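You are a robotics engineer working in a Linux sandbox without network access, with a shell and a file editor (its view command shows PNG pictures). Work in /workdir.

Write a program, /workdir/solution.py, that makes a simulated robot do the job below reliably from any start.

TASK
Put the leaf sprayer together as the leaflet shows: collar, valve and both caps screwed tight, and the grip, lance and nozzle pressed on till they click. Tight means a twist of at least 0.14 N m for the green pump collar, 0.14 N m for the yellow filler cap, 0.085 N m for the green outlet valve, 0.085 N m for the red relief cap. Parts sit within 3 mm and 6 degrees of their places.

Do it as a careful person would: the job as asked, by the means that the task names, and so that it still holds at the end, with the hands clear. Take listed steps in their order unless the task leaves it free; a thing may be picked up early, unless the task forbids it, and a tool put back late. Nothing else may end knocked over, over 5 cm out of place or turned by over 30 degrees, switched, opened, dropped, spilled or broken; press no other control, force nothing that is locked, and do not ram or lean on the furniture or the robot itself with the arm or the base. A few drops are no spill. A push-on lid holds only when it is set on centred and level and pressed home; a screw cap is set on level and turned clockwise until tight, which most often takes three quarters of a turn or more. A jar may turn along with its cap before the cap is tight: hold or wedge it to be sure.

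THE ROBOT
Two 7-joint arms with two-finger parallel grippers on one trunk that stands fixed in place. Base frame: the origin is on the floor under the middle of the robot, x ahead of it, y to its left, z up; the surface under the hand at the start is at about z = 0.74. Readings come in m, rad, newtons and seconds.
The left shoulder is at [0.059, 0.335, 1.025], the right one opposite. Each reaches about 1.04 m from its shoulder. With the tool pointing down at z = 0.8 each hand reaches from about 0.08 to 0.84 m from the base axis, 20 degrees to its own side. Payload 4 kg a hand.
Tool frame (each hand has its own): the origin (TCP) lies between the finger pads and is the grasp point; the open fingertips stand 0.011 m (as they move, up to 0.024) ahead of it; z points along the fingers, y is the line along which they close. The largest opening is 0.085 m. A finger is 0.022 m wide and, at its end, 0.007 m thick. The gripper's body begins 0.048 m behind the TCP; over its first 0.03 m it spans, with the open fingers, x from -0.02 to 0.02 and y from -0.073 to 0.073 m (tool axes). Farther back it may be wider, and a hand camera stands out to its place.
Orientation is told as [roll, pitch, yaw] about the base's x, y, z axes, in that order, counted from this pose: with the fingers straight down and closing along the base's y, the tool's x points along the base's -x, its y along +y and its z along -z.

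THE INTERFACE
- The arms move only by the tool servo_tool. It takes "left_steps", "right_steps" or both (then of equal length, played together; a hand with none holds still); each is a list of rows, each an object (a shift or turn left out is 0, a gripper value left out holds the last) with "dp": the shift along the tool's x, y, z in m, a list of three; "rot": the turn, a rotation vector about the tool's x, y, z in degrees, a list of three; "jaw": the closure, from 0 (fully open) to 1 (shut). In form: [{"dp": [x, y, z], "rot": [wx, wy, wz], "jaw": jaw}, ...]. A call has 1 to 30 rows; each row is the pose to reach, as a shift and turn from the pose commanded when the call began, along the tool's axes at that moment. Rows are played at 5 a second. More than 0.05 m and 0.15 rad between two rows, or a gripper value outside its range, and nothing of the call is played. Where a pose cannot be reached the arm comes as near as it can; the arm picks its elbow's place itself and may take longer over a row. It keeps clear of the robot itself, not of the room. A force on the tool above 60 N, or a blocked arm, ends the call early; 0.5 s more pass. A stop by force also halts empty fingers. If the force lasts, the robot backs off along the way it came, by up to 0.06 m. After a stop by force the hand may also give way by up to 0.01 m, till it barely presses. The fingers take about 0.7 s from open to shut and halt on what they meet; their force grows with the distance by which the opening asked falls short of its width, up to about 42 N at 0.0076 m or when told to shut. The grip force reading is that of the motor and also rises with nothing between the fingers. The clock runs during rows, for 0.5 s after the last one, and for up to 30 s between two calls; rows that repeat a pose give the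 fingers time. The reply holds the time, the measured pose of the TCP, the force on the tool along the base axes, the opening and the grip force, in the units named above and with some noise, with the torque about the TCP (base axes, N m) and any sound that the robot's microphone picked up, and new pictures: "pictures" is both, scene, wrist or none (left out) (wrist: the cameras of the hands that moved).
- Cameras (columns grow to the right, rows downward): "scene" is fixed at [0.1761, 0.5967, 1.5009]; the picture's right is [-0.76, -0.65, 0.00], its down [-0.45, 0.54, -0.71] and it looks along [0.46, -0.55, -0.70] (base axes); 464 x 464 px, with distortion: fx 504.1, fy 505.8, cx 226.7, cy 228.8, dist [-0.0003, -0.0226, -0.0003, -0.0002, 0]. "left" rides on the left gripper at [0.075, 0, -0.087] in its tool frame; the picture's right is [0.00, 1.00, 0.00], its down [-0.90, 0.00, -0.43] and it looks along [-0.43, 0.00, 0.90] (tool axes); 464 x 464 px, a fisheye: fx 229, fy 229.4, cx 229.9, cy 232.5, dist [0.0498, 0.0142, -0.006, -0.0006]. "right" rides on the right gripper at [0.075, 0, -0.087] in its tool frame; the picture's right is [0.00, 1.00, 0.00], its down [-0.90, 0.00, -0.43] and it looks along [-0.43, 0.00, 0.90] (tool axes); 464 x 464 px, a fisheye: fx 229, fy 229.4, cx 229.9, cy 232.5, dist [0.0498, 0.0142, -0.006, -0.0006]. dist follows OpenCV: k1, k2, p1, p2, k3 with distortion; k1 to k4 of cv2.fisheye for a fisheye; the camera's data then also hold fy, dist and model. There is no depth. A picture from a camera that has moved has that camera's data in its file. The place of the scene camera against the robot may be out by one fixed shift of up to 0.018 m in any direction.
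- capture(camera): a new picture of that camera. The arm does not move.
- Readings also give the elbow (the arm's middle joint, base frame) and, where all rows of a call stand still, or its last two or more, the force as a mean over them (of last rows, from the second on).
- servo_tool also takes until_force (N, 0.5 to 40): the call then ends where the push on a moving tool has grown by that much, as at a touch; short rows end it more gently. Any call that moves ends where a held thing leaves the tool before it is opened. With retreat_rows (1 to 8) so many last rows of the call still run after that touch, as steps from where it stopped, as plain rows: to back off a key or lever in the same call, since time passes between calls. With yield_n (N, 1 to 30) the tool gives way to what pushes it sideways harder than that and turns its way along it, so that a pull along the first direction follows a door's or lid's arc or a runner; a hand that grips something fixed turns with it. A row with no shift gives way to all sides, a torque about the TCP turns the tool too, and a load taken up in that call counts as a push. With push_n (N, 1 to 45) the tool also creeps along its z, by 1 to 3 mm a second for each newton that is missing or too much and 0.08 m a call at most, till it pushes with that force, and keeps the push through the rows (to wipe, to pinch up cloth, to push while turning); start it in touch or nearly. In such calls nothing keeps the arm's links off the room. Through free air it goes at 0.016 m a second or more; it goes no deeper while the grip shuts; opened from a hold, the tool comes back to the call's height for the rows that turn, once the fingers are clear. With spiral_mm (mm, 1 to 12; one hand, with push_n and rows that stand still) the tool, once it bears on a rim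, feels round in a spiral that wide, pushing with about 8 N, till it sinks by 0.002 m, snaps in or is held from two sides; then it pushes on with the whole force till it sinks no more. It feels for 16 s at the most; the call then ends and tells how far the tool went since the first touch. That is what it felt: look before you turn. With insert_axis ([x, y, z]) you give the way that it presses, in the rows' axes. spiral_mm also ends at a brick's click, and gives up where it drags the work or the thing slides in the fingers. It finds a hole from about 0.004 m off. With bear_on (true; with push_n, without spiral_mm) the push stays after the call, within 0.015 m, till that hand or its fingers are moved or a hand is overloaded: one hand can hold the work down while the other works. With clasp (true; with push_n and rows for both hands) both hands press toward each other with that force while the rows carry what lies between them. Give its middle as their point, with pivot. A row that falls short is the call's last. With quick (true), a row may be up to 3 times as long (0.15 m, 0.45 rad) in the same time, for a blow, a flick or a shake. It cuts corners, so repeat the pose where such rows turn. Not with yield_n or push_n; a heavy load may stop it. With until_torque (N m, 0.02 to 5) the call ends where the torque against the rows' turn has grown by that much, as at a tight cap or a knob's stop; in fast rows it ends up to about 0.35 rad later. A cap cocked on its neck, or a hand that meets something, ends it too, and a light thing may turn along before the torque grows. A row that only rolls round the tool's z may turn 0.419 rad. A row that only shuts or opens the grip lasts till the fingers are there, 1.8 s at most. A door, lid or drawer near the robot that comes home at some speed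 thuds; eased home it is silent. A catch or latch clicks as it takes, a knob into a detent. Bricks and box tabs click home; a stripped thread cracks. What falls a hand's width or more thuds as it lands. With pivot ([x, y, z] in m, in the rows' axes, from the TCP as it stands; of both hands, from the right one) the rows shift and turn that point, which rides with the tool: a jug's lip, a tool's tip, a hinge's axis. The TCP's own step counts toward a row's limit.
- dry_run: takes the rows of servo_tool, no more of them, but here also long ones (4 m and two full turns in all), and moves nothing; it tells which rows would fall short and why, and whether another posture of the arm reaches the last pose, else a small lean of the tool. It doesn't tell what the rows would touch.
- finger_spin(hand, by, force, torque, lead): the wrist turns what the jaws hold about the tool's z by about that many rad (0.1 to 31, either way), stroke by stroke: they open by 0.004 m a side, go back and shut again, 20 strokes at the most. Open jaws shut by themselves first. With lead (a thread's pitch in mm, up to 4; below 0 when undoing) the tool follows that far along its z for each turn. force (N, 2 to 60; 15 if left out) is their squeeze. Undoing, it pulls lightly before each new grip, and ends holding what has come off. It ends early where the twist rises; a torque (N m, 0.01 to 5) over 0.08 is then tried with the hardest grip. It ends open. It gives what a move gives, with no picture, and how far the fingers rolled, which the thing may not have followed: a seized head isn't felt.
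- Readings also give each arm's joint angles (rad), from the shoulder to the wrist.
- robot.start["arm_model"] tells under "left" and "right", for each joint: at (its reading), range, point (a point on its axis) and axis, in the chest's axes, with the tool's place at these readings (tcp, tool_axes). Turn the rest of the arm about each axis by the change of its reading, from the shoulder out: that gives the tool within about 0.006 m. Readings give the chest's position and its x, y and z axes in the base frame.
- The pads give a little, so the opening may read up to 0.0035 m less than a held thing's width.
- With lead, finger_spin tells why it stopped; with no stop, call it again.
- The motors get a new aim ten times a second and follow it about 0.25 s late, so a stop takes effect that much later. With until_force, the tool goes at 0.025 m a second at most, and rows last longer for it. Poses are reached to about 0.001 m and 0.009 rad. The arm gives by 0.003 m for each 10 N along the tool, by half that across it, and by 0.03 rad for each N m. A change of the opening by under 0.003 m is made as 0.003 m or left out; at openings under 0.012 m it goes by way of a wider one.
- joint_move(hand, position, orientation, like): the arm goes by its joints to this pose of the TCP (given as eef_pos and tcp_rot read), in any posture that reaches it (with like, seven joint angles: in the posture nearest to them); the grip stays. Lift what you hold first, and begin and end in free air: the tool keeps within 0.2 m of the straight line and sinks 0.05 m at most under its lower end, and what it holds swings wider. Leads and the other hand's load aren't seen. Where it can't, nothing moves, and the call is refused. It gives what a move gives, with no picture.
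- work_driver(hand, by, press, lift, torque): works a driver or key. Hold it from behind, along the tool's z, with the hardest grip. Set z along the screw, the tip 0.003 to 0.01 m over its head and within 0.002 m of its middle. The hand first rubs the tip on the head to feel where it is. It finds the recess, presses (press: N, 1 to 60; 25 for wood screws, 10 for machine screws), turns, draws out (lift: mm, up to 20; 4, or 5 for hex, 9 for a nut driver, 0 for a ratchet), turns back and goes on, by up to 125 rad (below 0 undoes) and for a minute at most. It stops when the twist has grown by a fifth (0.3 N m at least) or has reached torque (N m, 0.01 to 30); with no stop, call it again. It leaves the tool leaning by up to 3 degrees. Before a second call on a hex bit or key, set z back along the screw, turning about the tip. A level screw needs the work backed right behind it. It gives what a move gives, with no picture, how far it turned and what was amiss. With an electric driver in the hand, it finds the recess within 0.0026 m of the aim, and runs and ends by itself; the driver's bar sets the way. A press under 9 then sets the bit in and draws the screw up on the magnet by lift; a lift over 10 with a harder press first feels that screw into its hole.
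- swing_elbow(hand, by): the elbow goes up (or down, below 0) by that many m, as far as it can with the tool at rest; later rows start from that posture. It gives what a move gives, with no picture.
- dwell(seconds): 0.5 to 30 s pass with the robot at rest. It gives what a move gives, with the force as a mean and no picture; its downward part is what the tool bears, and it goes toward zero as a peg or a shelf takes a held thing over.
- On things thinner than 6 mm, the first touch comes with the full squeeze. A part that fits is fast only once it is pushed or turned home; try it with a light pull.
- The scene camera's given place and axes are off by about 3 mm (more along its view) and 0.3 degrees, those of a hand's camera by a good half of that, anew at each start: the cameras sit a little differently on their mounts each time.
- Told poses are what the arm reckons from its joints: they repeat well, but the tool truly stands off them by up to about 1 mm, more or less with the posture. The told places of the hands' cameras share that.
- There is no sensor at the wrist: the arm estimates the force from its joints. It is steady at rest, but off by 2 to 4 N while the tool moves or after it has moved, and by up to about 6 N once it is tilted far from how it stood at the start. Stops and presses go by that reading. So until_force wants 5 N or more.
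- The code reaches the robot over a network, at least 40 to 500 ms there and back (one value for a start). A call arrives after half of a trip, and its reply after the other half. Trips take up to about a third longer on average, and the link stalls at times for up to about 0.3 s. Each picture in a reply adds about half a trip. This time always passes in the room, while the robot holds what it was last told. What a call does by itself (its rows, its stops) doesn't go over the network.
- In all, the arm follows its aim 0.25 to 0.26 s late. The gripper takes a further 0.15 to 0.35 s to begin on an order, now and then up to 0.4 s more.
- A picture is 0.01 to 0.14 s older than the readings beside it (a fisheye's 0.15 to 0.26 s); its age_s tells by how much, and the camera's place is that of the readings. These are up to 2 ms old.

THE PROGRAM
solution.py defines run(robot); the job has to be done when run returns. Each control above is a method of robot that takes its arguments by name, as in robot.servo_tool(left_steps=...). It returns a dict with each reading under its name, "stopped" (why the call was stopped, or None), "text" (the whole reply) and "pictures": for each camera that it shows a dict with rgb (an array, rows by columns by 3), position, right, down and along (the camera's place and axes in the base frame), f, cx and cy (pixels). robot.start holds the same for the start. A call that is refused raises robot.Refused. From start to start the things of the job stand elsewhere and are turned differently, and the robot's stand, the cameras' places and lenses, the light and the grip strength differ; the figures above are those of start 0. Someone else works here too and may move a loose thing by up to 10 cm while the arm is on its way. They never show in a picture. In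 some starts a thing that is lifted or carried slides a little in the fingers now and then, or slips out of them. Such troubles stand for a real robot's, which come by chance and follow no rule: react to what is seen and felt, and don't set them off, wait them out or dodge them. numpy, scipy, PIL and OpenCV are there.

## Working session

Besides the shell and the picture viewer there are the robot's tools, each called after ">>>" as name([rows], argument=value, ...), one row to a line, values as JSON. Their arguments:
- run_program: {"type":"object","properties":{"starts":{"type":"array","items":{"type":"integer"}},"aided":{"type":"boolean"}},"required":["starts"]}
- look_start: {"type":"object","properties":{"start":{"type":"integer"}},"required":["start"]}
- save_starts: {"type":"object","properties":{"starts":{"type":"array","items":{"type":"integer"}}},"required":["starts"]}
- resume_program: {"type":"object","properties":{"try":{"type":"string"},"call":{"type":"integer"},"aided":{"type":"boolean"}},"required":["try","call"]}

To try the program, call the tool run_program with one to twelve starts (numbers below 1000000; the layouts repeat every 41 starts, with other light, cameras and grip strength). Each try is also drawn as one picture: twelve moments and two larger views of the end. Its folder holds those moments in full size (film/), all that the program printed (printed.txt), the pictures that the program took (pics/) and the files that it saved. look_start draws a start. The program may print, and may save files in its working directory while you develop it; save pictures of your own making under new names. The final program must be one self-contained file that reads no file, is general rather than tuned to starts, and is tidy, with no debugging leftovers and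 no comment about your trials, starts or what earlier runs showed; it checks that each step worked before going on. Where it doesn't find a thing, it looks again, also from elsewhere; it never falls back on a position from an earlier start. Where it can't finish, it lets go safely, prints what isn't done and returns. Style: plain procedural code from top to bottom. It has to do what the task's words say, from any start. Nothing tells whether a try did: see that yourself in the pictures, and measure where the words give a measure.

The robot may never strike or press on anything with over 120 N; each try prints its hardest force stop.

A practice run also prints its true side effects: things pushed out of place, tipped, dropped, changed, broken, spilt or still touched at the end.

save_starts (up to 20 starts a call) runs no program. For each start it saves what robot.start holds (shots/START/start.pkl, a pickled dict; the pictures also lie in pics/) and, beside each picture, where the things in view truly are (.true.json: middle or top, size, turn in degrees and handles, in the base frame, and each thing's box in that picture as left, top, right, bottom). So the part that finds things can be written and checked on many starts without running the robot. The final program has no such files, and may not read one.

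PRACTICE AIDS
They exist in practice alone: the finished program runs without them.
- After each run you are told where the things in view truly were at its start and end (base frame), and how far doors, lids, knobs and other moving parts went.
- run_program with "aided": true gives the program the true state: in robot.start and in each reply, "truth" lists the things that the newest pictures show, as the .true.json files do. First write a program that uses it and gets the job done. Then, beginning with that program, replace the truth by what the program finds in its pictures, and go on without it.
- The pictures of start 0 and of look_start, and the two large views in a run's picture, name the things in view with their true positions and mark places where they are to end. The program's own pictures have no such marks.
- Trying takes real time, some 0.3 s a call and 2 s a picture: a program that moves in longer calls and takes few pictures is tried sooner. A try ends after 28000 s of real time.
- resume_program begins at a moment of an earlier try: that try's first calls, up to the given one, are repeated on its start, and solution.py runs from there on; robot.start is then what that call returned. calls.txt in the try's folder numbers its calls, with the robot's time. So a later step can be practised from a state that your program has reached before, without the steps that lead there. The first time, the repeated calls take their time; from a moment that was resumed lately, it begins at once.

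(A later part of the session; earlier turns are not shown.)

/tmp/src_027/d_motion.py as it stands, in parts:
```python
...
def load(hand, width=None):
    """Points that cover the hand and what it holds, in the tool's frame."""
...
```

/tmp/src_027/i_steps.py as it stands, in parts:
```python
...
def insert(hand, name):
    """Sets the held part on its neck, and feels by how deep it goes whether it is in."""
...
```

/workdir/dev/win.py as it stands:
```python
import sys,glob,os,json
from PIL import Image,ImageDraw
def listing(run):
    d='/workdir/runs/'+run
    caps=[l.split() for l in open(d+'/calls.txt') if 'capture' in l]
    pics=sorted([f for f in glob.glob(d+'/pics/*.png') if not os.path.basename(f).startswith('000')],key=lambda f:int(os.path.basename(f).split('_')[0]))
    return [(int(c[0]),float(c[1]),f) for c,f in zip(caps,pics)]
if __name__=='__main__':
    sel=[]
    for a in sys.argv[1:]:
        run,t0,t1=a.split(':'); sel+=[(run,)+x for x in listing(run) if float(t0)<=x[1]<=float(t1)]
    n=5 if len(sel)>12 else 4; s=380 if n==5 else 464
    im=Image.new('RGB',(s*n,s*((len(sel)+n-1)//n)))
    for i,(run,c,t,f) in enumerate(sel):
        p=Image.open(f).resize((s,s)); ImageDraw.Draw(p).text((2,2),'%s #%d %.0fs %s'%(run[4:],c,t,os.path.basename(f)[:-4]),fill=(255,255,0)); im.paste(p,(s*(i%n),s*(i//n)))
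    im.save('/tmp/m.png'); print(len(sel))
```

View /tmp/m.png

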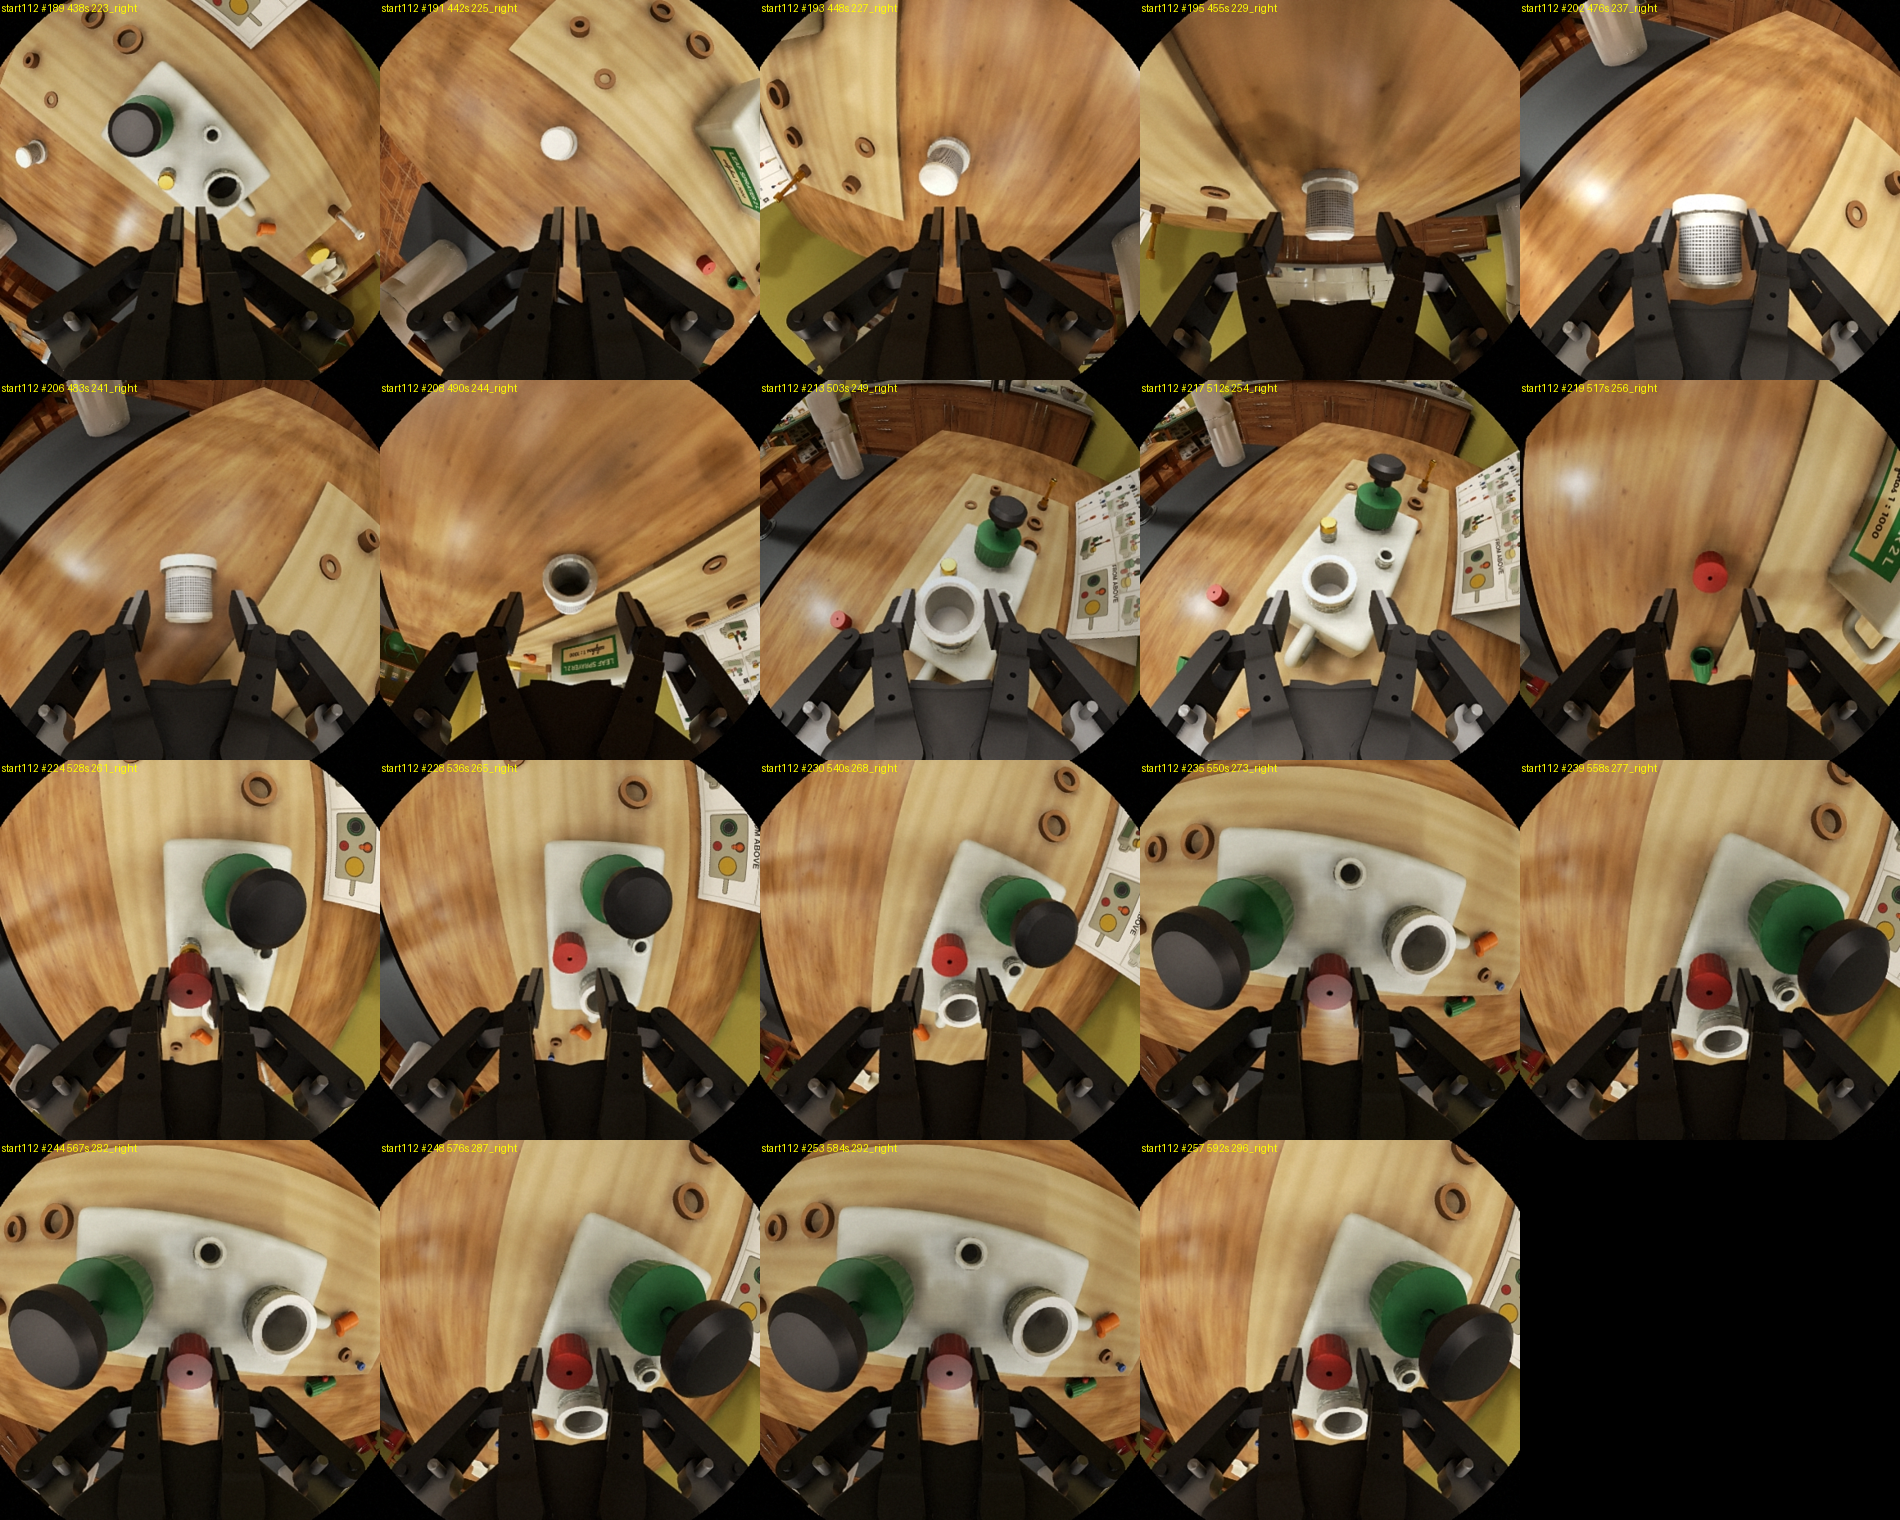

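```bash
cd /workdir; python3 dev/win.py 027_start112:398:437; cp /tmp/m.png /tmp/m1.png; grep -n "" runs/027_start112/calls.txt | sed -n '168,190p' | cut -d: -f2 | tr '\n' ';'; python3 - <<'E'
import sys; sys.path.insert(0,'/workdir/dev')
from win import listing
import json
for c,t,f in listing('027_start112'):
    if 398<t<440:
        d=json.load(open(f[:-3]+'json')); print(c,t,[round(x*1000) for x in d['position']],[round(x,2) for x in d['along']])
E
```

```text
3
168 386.9 s servo_tool;169 391.4 s servo_tool;170 391.8 s capture;171 395.7 s servo_tool;172 397.2 s servo_tool;173 398.9 s servo_tool;174 399.3 s capture;175 405.5 s servo_tool;176 410.2 s servo_tool;177 410.6 s capture;178 414.4 s servo_tool;179 416.6 s servo_tool;180 418.4 s servo_tool;181 422.2 s servo_tool;182 422.6 s capture;183 426.6 s servo_tool;184 428.5 s servo_tool;185 430.8 s servo_tool;186 432.6 s servo_tool;187 434.3 s servo_tool;188 437.8 s servo_tool;189 438.1 s capture;190 441.2 s servo_tool;174 399.3 [629, 108, 1011] [-0.37, -0.32, -0.87]
177 410.6 [833, -172, 944] [-0.3, -0.06, -0.95]
182 422.6 [630, 39, 1037] [-0.17, -0.25, -0.95]
189 438.1 [644, 86, 1060] [-0.33, -0.28, -0.9]
```

View /tmp/m1.png

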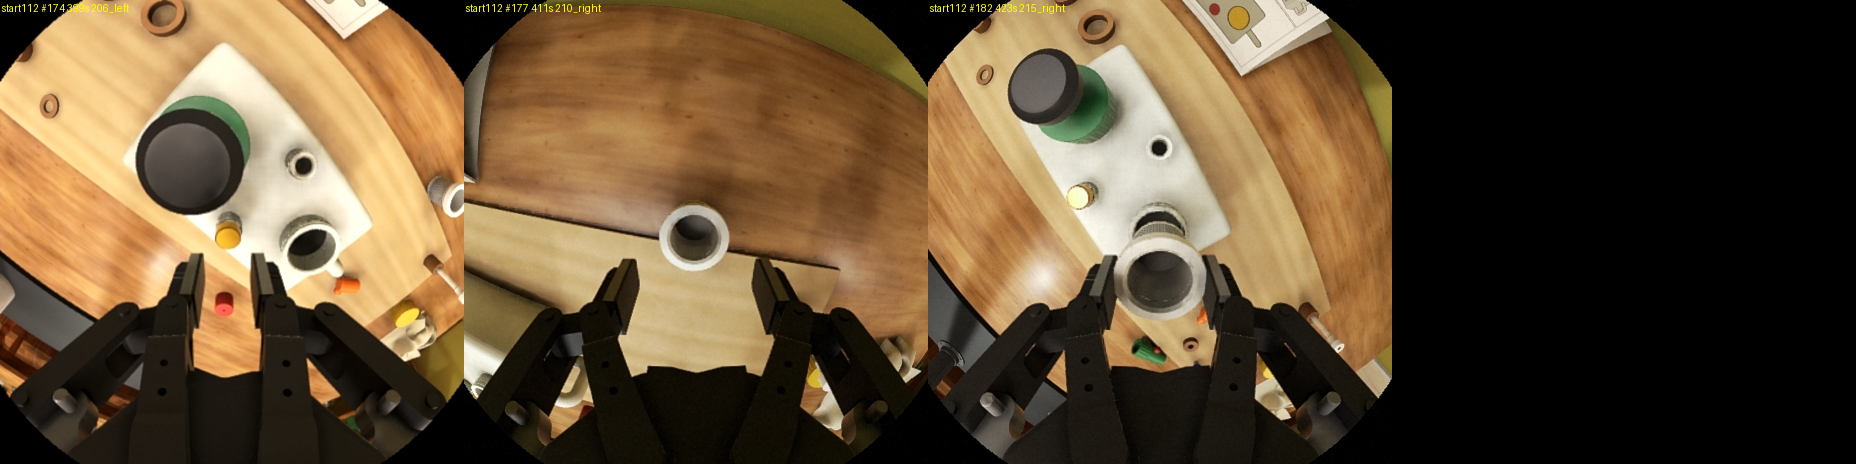

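```bash
cd /workdir; python3 - <<'E'
import sys; sys.path.insert(0,'/workdir/dev')
from win import listing
import json
for r in ('027_start107','027_start108'):
  print(r)
  for c,t,f in listing(r):
    if 380<t<600:
        d=json.load(open(f[:-3]+'json')); print(c,t,f[-9:-4],[round(x*1000) for x in d['position']],end=' | ')
  print()
E
grep -h -B6 "cannot be set" runs/022_start3[0158]/log.txt runs/023_start35/log.txt runs/025_start67/log.txt | grep -E "look_in_hand|TROUBLE in (insert|set_down)" | cut -c1-200
```

```text
027_start107
185 390.8 right [645, -14, 1062] | 187 393.7 right [410, 156, 1017] | 190 400.6 right [376, -1, 1003] | 192 404.4 right [516, 59, 1026] | 194 407.7 right [338, 110, 1018] | 196 410.5 right [456, 281, 1032] | 198 414.9 right [282, 330, 1016] | 200 420.4 right [431, -110, 1025] | 202 424.6 right [256, -140, 1017] | 204 429.6 right [679, 87, 1028] | 206 433.8 right [625, 258, 1015] | 208 438.8 right [763, -124, 1026] | 210 445.1 right [608, -134, 966] | 212 455.7 right [667, -562, 826] | 214 460.9 right [632, 0, 1061] | 216 465.8 right [531, -608, 1017] | 218 470.5 right [683, -151, 966] | 220 503.4 right [733, -278, 891] | 225 515.3 right [481, -47, 901] | 229 522.0 right [490, -54, 911] | 231 524.0 right [429, -52, 1017] | 233 530.1 right [432, -165, 956] | 235 538.4 right [348, -256, 860] | 240 551.6 right [562, -86, 1051] | 246 562.0 right [531, -64, 1020] | 248 569.0 right [445, -524, 907] | 253 580.4 right [579, -120, 1009] | 257 587.4 right [578, -121, 1022] | 260 597.5 right [548, 26, 1016] | 
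027_start108
188 401.0 right [648, -43, 1061] | 190 403.2 right [416, 36, 1018] | 192 409.3 right [529, -622, 956] | 194 415.5 right [433, 49, 1017] | 196 423.2 right [568, 10, 1026] | 198 426.5 right [390, 60, 1017] | 200 430.4 right [568, -210, 1026] | 202 434.4 right [370, -266, 1017] | 204 438.8 right [531, 185, 1027] | 206 442.6 right [371, 286, 1018] | 208 446.8 right [772, 6, 1030] | 210 451.1 right [853, -248, 964] | 212 460.6 right [838, -394, 876] | 214 464.7 right [716, -103, 1061] | 216 470.0 right [839, -396, 872] | 221 482.2 right [597, -124, 1039] | 225 489.4 right [562, -103, 1000] | 227 495.2 right [399, -301, 912] | 232 504.4 right [637, -163, 1013] | 236 510.4 right [635, -161, 1027] | 239 520.0 right [599, -24, 1015] | 244 528.5 right [695, -88, 975] | 248 535.9 right [598, -26, 974] | 253 542.3 right [696, -88, 975] | 257 549.2 right [598, -26, 975] | 262 555.7 right [697, -88, 975] | 266 562.6 right [601, -26, 975] | 271 569.5 right [697, -87, 974] | 275 576.3 right [600, -24, 973] | 280 582.8 right [697, -87, 973] | 284 589.5 right [600, -25, 973] | 289 596.0 right [697, -87, 971] | 
 408.9  look_in_hand sup 0.59 moved [ 0.3 -0.4 -5.2] [-0.  -0.1 -0. ] err [ 1.1  2.  -0.3] tilt 0/1 | before err [ 1.7  2.2 -5.6] tilt 0/1
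 408.9  TROUBLE in insert the strainer cannot be set down in this grasp
 802.6  look_in_hand sup 0.46 moved [ 0.1 -0.8 -2.5] [0. 0. 0.] err [ 0.2  0.6 -1.2] tilt 0/0 | before err [ 1.   0.4 -3.6] tilt 0/0
 802.6  TROUBLE in insert the dip tube cannot be set down in this grasp
1076.6  look_in_hand sup 0.37 moved [0.8 0.1 7.6] [-16.1   7.2  11. ] err [ 1.1 -2.4 -2.4] tilt 7/38 yaw 141/-114 | before err [-0.9 -9.6  0.6] tilt 0/38 yaw 160/-114
1076.6  TROUBLE in insert the nozzle cannot be set down in this grasp
```

```bash
cd /workdir; python3 dev/win.py 027_start107:350:400 027_start107:440:565; cp /tmp/m.png /tmp/m1.png; python3 dev/win.py 027_start108:360:420 027_start108:450:492
```

```text
17
12
```

View /tmp/m1.png

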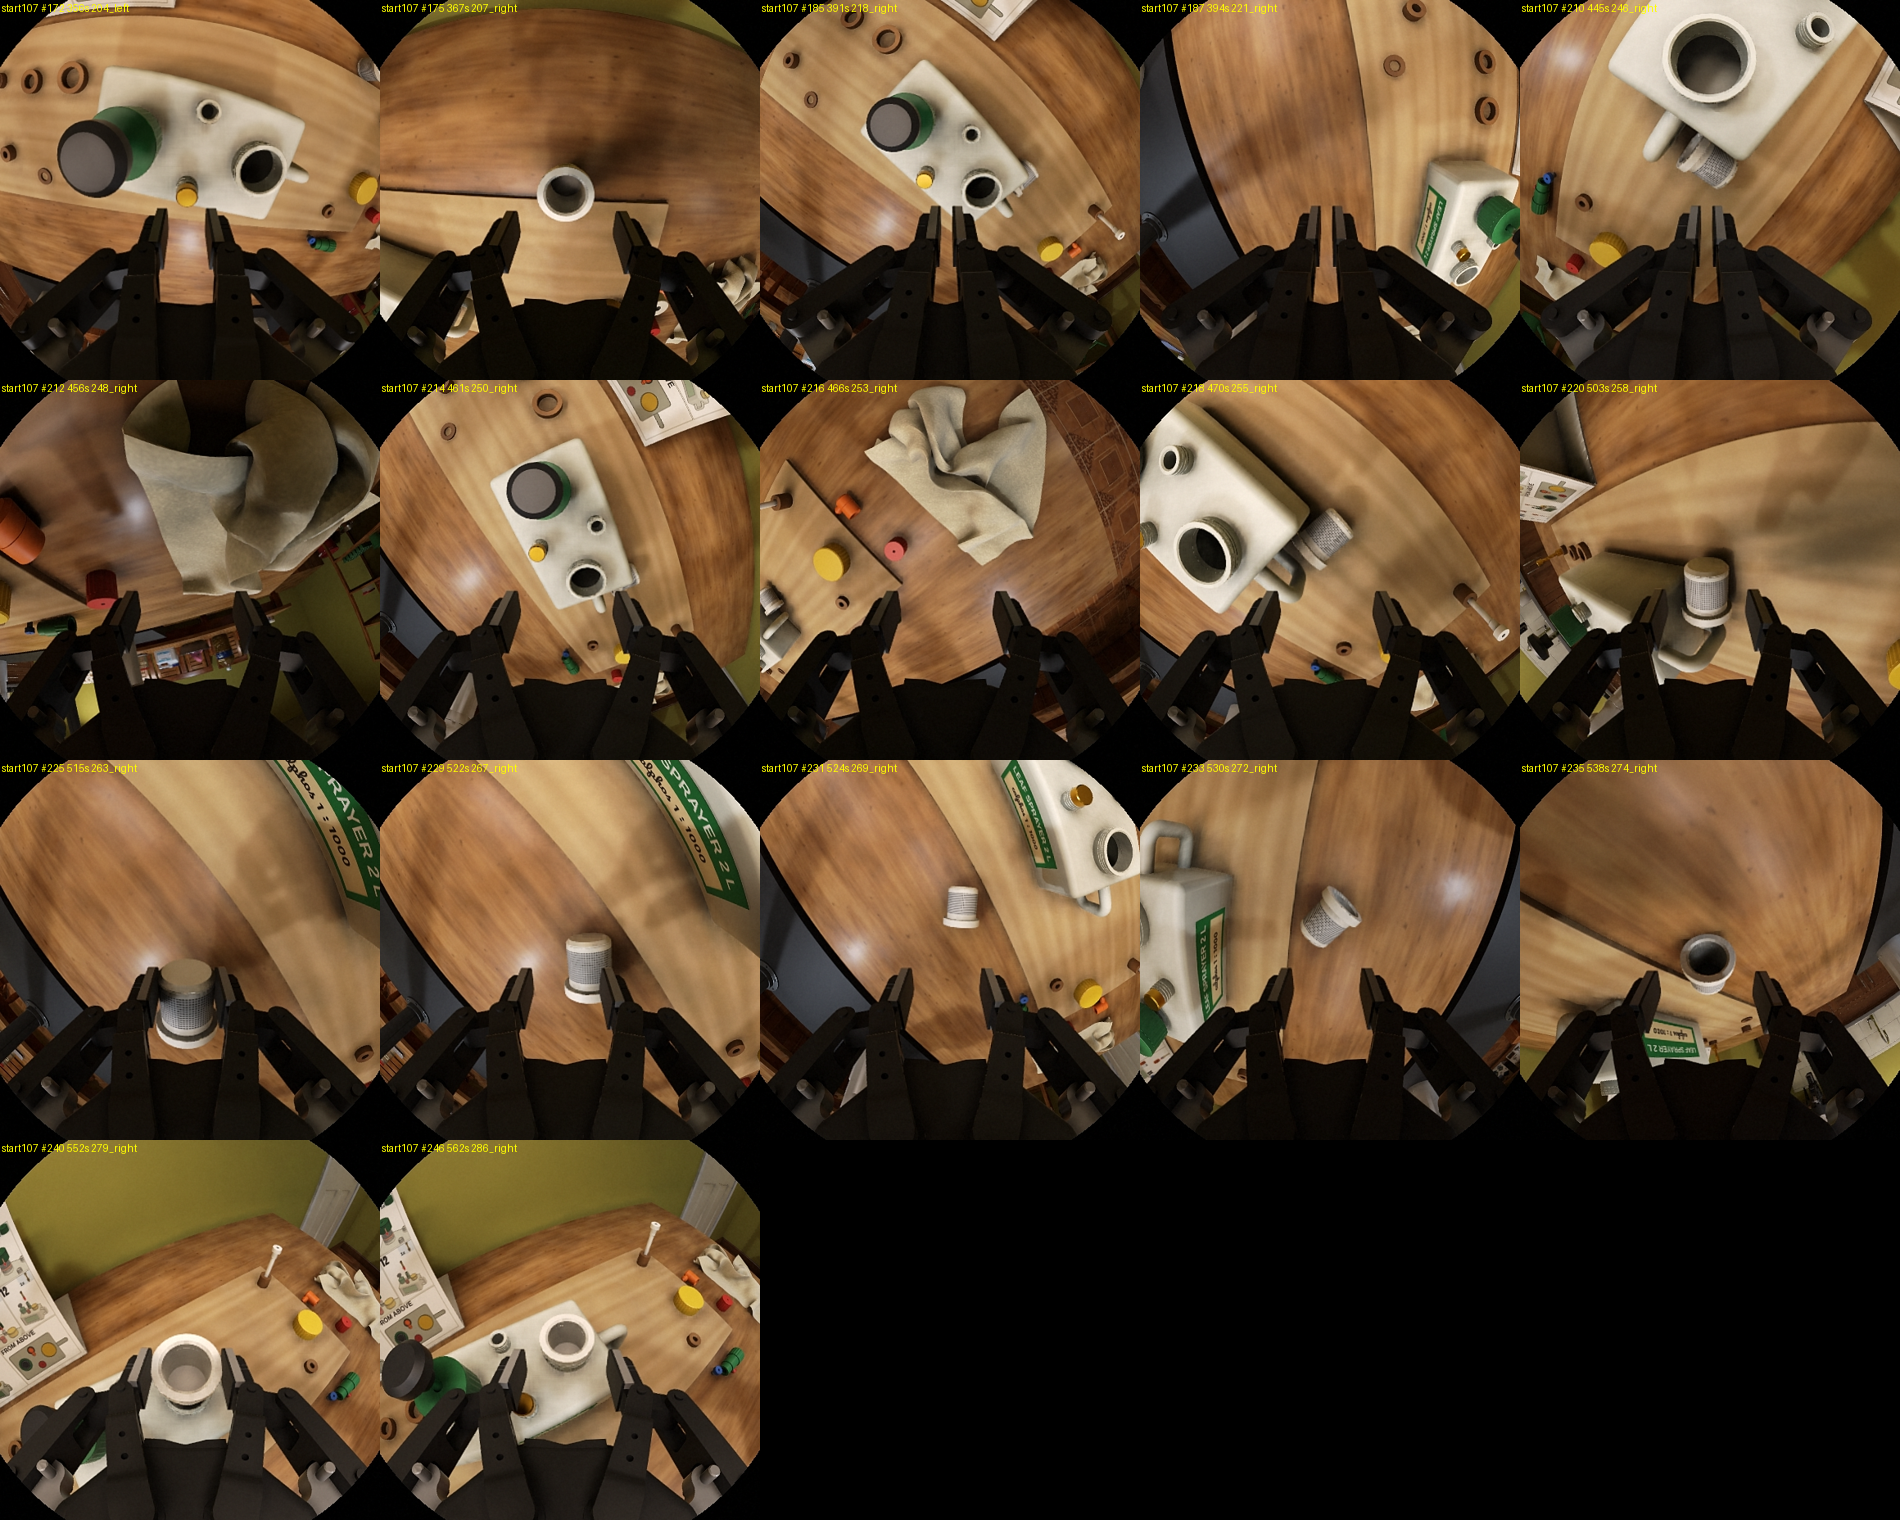

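View /tmp/m.png

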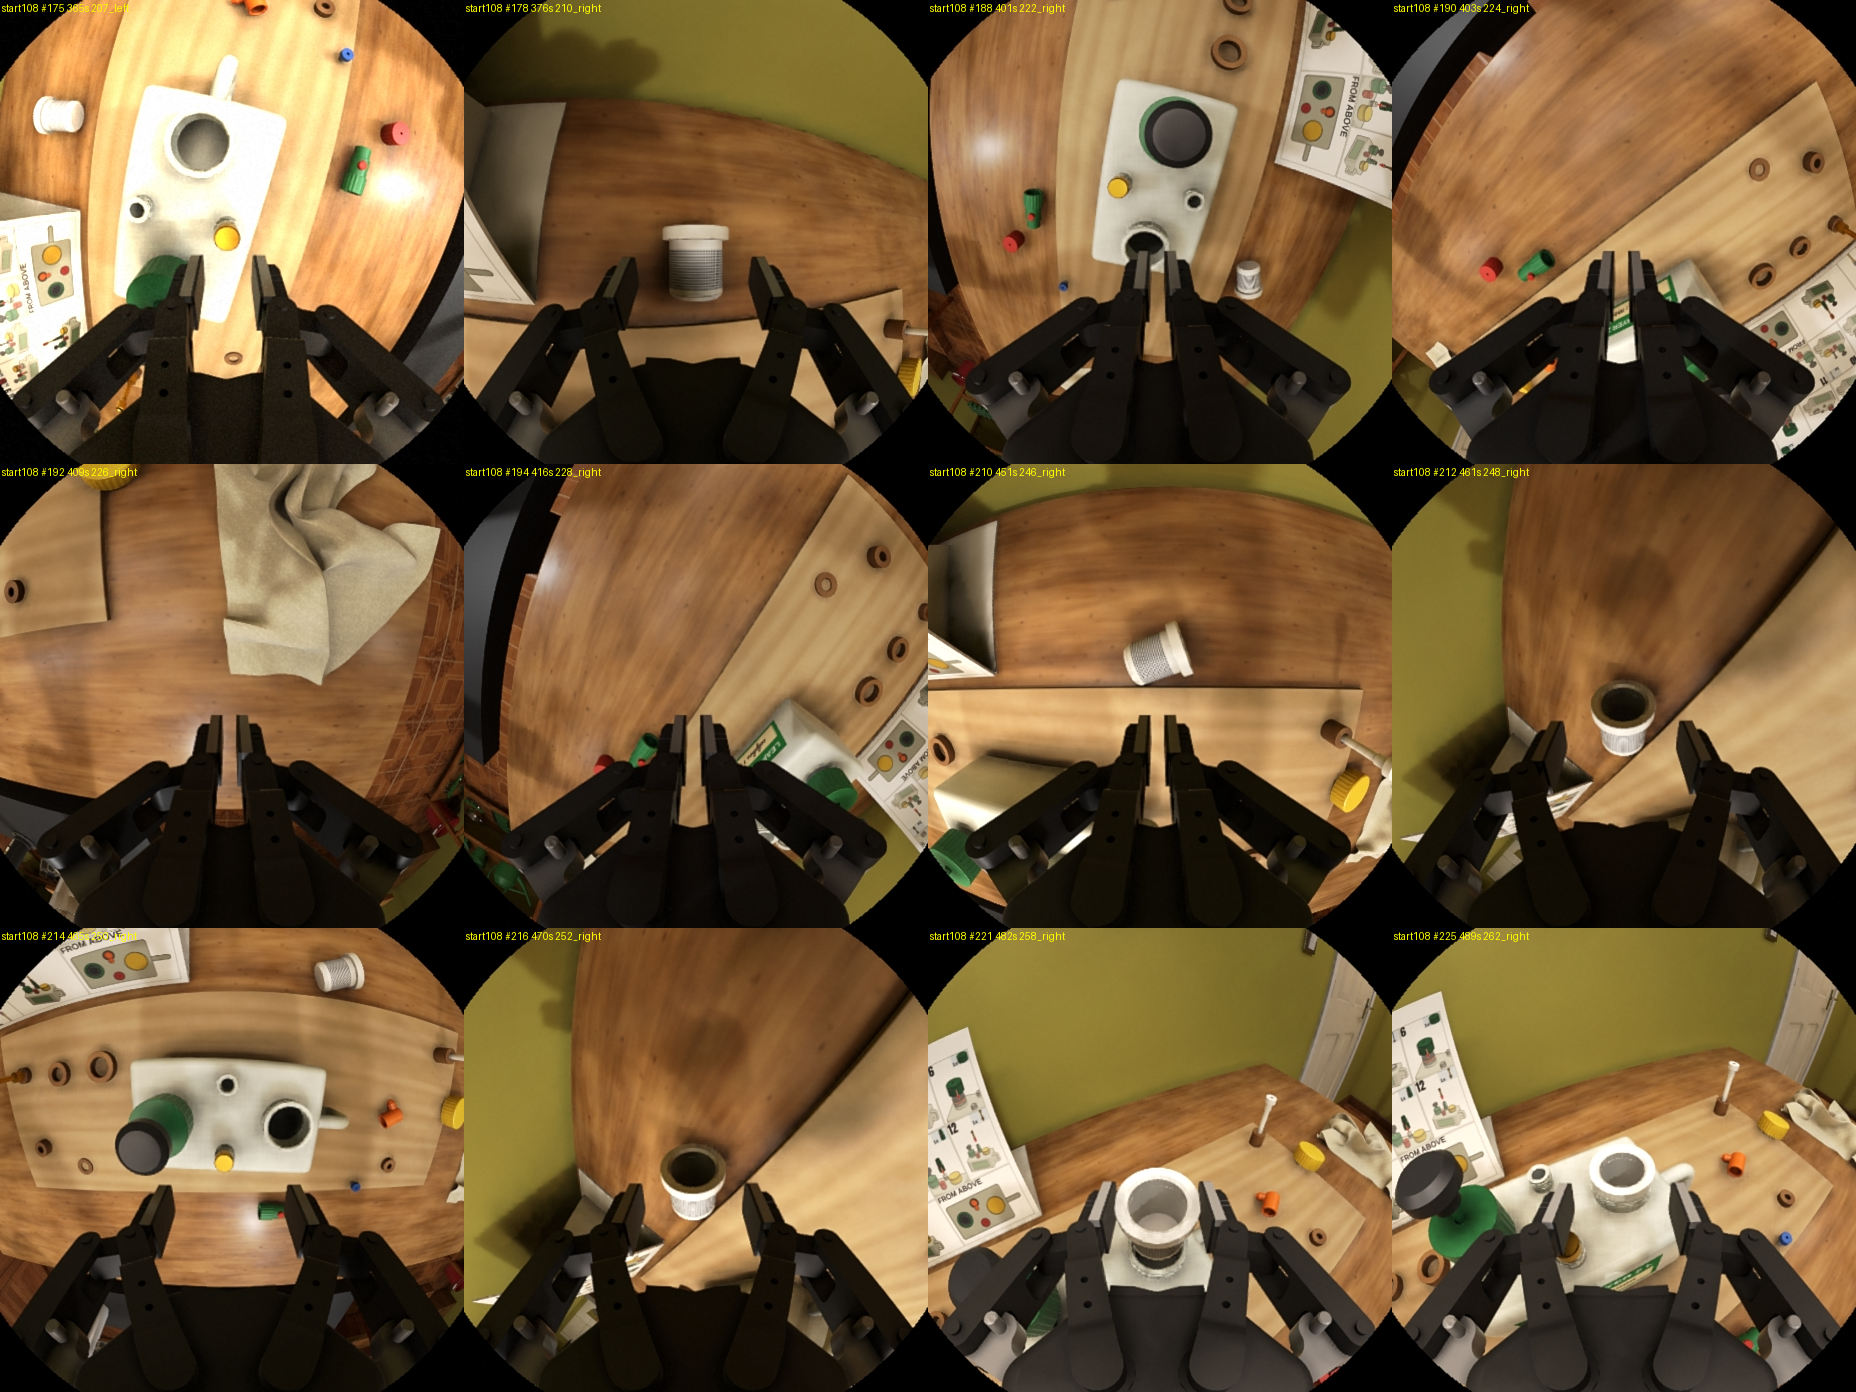

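```bash
cd /workdir; python3 - <<'E'
import sys; sys.path.insert(0,'/workdir/dev')
from win import listing
import json
for r,a,b in (('027_start104',380,700),('027_start109',60,150),('027_start101',340,520)):
  print(r)
  for c,t,f in listing(r):
    if a<t<b:
        d=json.load(open(f[:-3]+'json')); print(c,t,f[-9:-4],[round(x*1000) for x in d['position']],end=' | ')
  print()
E
```

```text
027_start104
181 385.6 right [634, -67, 1030] | 183 391.5 right [494, -600, 808] | 186 399.0 right [637, 52, 1060] | 188 403.3 right [520, -387, 1017] | 191 410.2 right [481, -494, 957] | 193 415.5 right [490, -409, 923] | 198 427.9 right [630, -111, 902] | 210 444.8 right [631, -112, 904] | 222 461.8 right [631, -111, 903] | 238 492.0 right [635, -46, 1061] | 240 495.4 right [428, 76, 1017] | 243 502.8 right [390, 189, 957] | 246 511.3 right [440, 87, 916] | 251 523.9 right [461, 74, 927] | 253 525.4 right [459, 75, 913] | 259 534.8 right [429, 92, 909] | 261 540.8 right [550, 79, 1016] | 266 549.8 right [644, 14, 976] | 270 557.2 right [549, 76, 976] | 275 564.4 right [644, 13, 975] | 279 572.2 right [549, 77, 975] | 284 579.4 right [644, 13, 974] | 288 587.0 right [548, 76, 974] | 293 594.2 right [643, 13, 973] | 297 601.6 right [547, 77, 973] | 302 608.8 right [642, 12, 972] | 306 616.2 right [546, 77, 972] | 311 623.4 right [641, 13, 972] | 315 630.9 right [545, 75, 972] | 320 638.1 right [641, 13, 971] | 324 645.5 right [545, 76, 970] | 329 650.2 right [549, 78, 971] | 331 651.9 right [554, 79, 971] | 333 653.5 right [559, 80, 971] | 335 655.1 right [564, 80, 971] | 337 656.8 right [569, 80, 971] | 339 658.3 right [574, 80, 971] | 341 660.0 right [579, 79, 971] | 346 668.8 right [650, -357, 910] | 351 679.7 right [602, 15, 1004] | 355 686.8 right [601, 14, 1016] | 357 691.6 right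 [514, -60, 1011] | 
027_start109
32 60.2 _left [539, 90, 1044] | 34 93.9 _left [598, -99, 910] | 38 101.2 _left [683, -27, 1065] | 40 103.2 _left [596, -69, 1025] | 43 111.1 _left [470, -62, 950] | 45 119.0 _left [473, -95, 900] | 50 128.4 _left [577, 4, 994] | 54 134.4 _left [573, 3, 1021] | 56 138.4 _left [710, 273, 995] | 61 149.3 _left [709, -41, 1088] | 
027_start101
158 348.4 _left [687, 21, 1054] | 166 366.1 _left [520, 181, 921] | 171 377.5 _left [545, -115, 1005] | 175 384.5 _left [544, -115, 1015] | 178 396.8 right [668, -681, 831] | 180 403.5 right [651, -11, 1060] | 182 407.6 right [733, -542, 1017] | 184 413.3 right [580, -508, 1002] | 186 420.4 right [716, -554, 958] | 188 427.3 right [765, -415, 1026] | 192 439.7 right [781, -14, 926] | 196 477.7 right [659, -27, 1059] | 198 481.1 right [847, -7, 1017] | 200 486.9 right [748, -98, 946] | 202 492.0 right [726, 32, 1030] | 204 494.9 right [778, -159, 1026] | 206 499.4 right [676, 239, 1025] | 208 505.2 right [765, -416, 1026] | 210 510.1 right [699, -560, 956] | 212 518.9 right [514, 80, 1026] | 
```

```bash
cd /workdir; python3 dev/win.py 027_start104:388:536; cp /tmp/m.png /tmp/m1.png; python3 dev/win.py 027_start101:390:600
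```

```text
15
26
```

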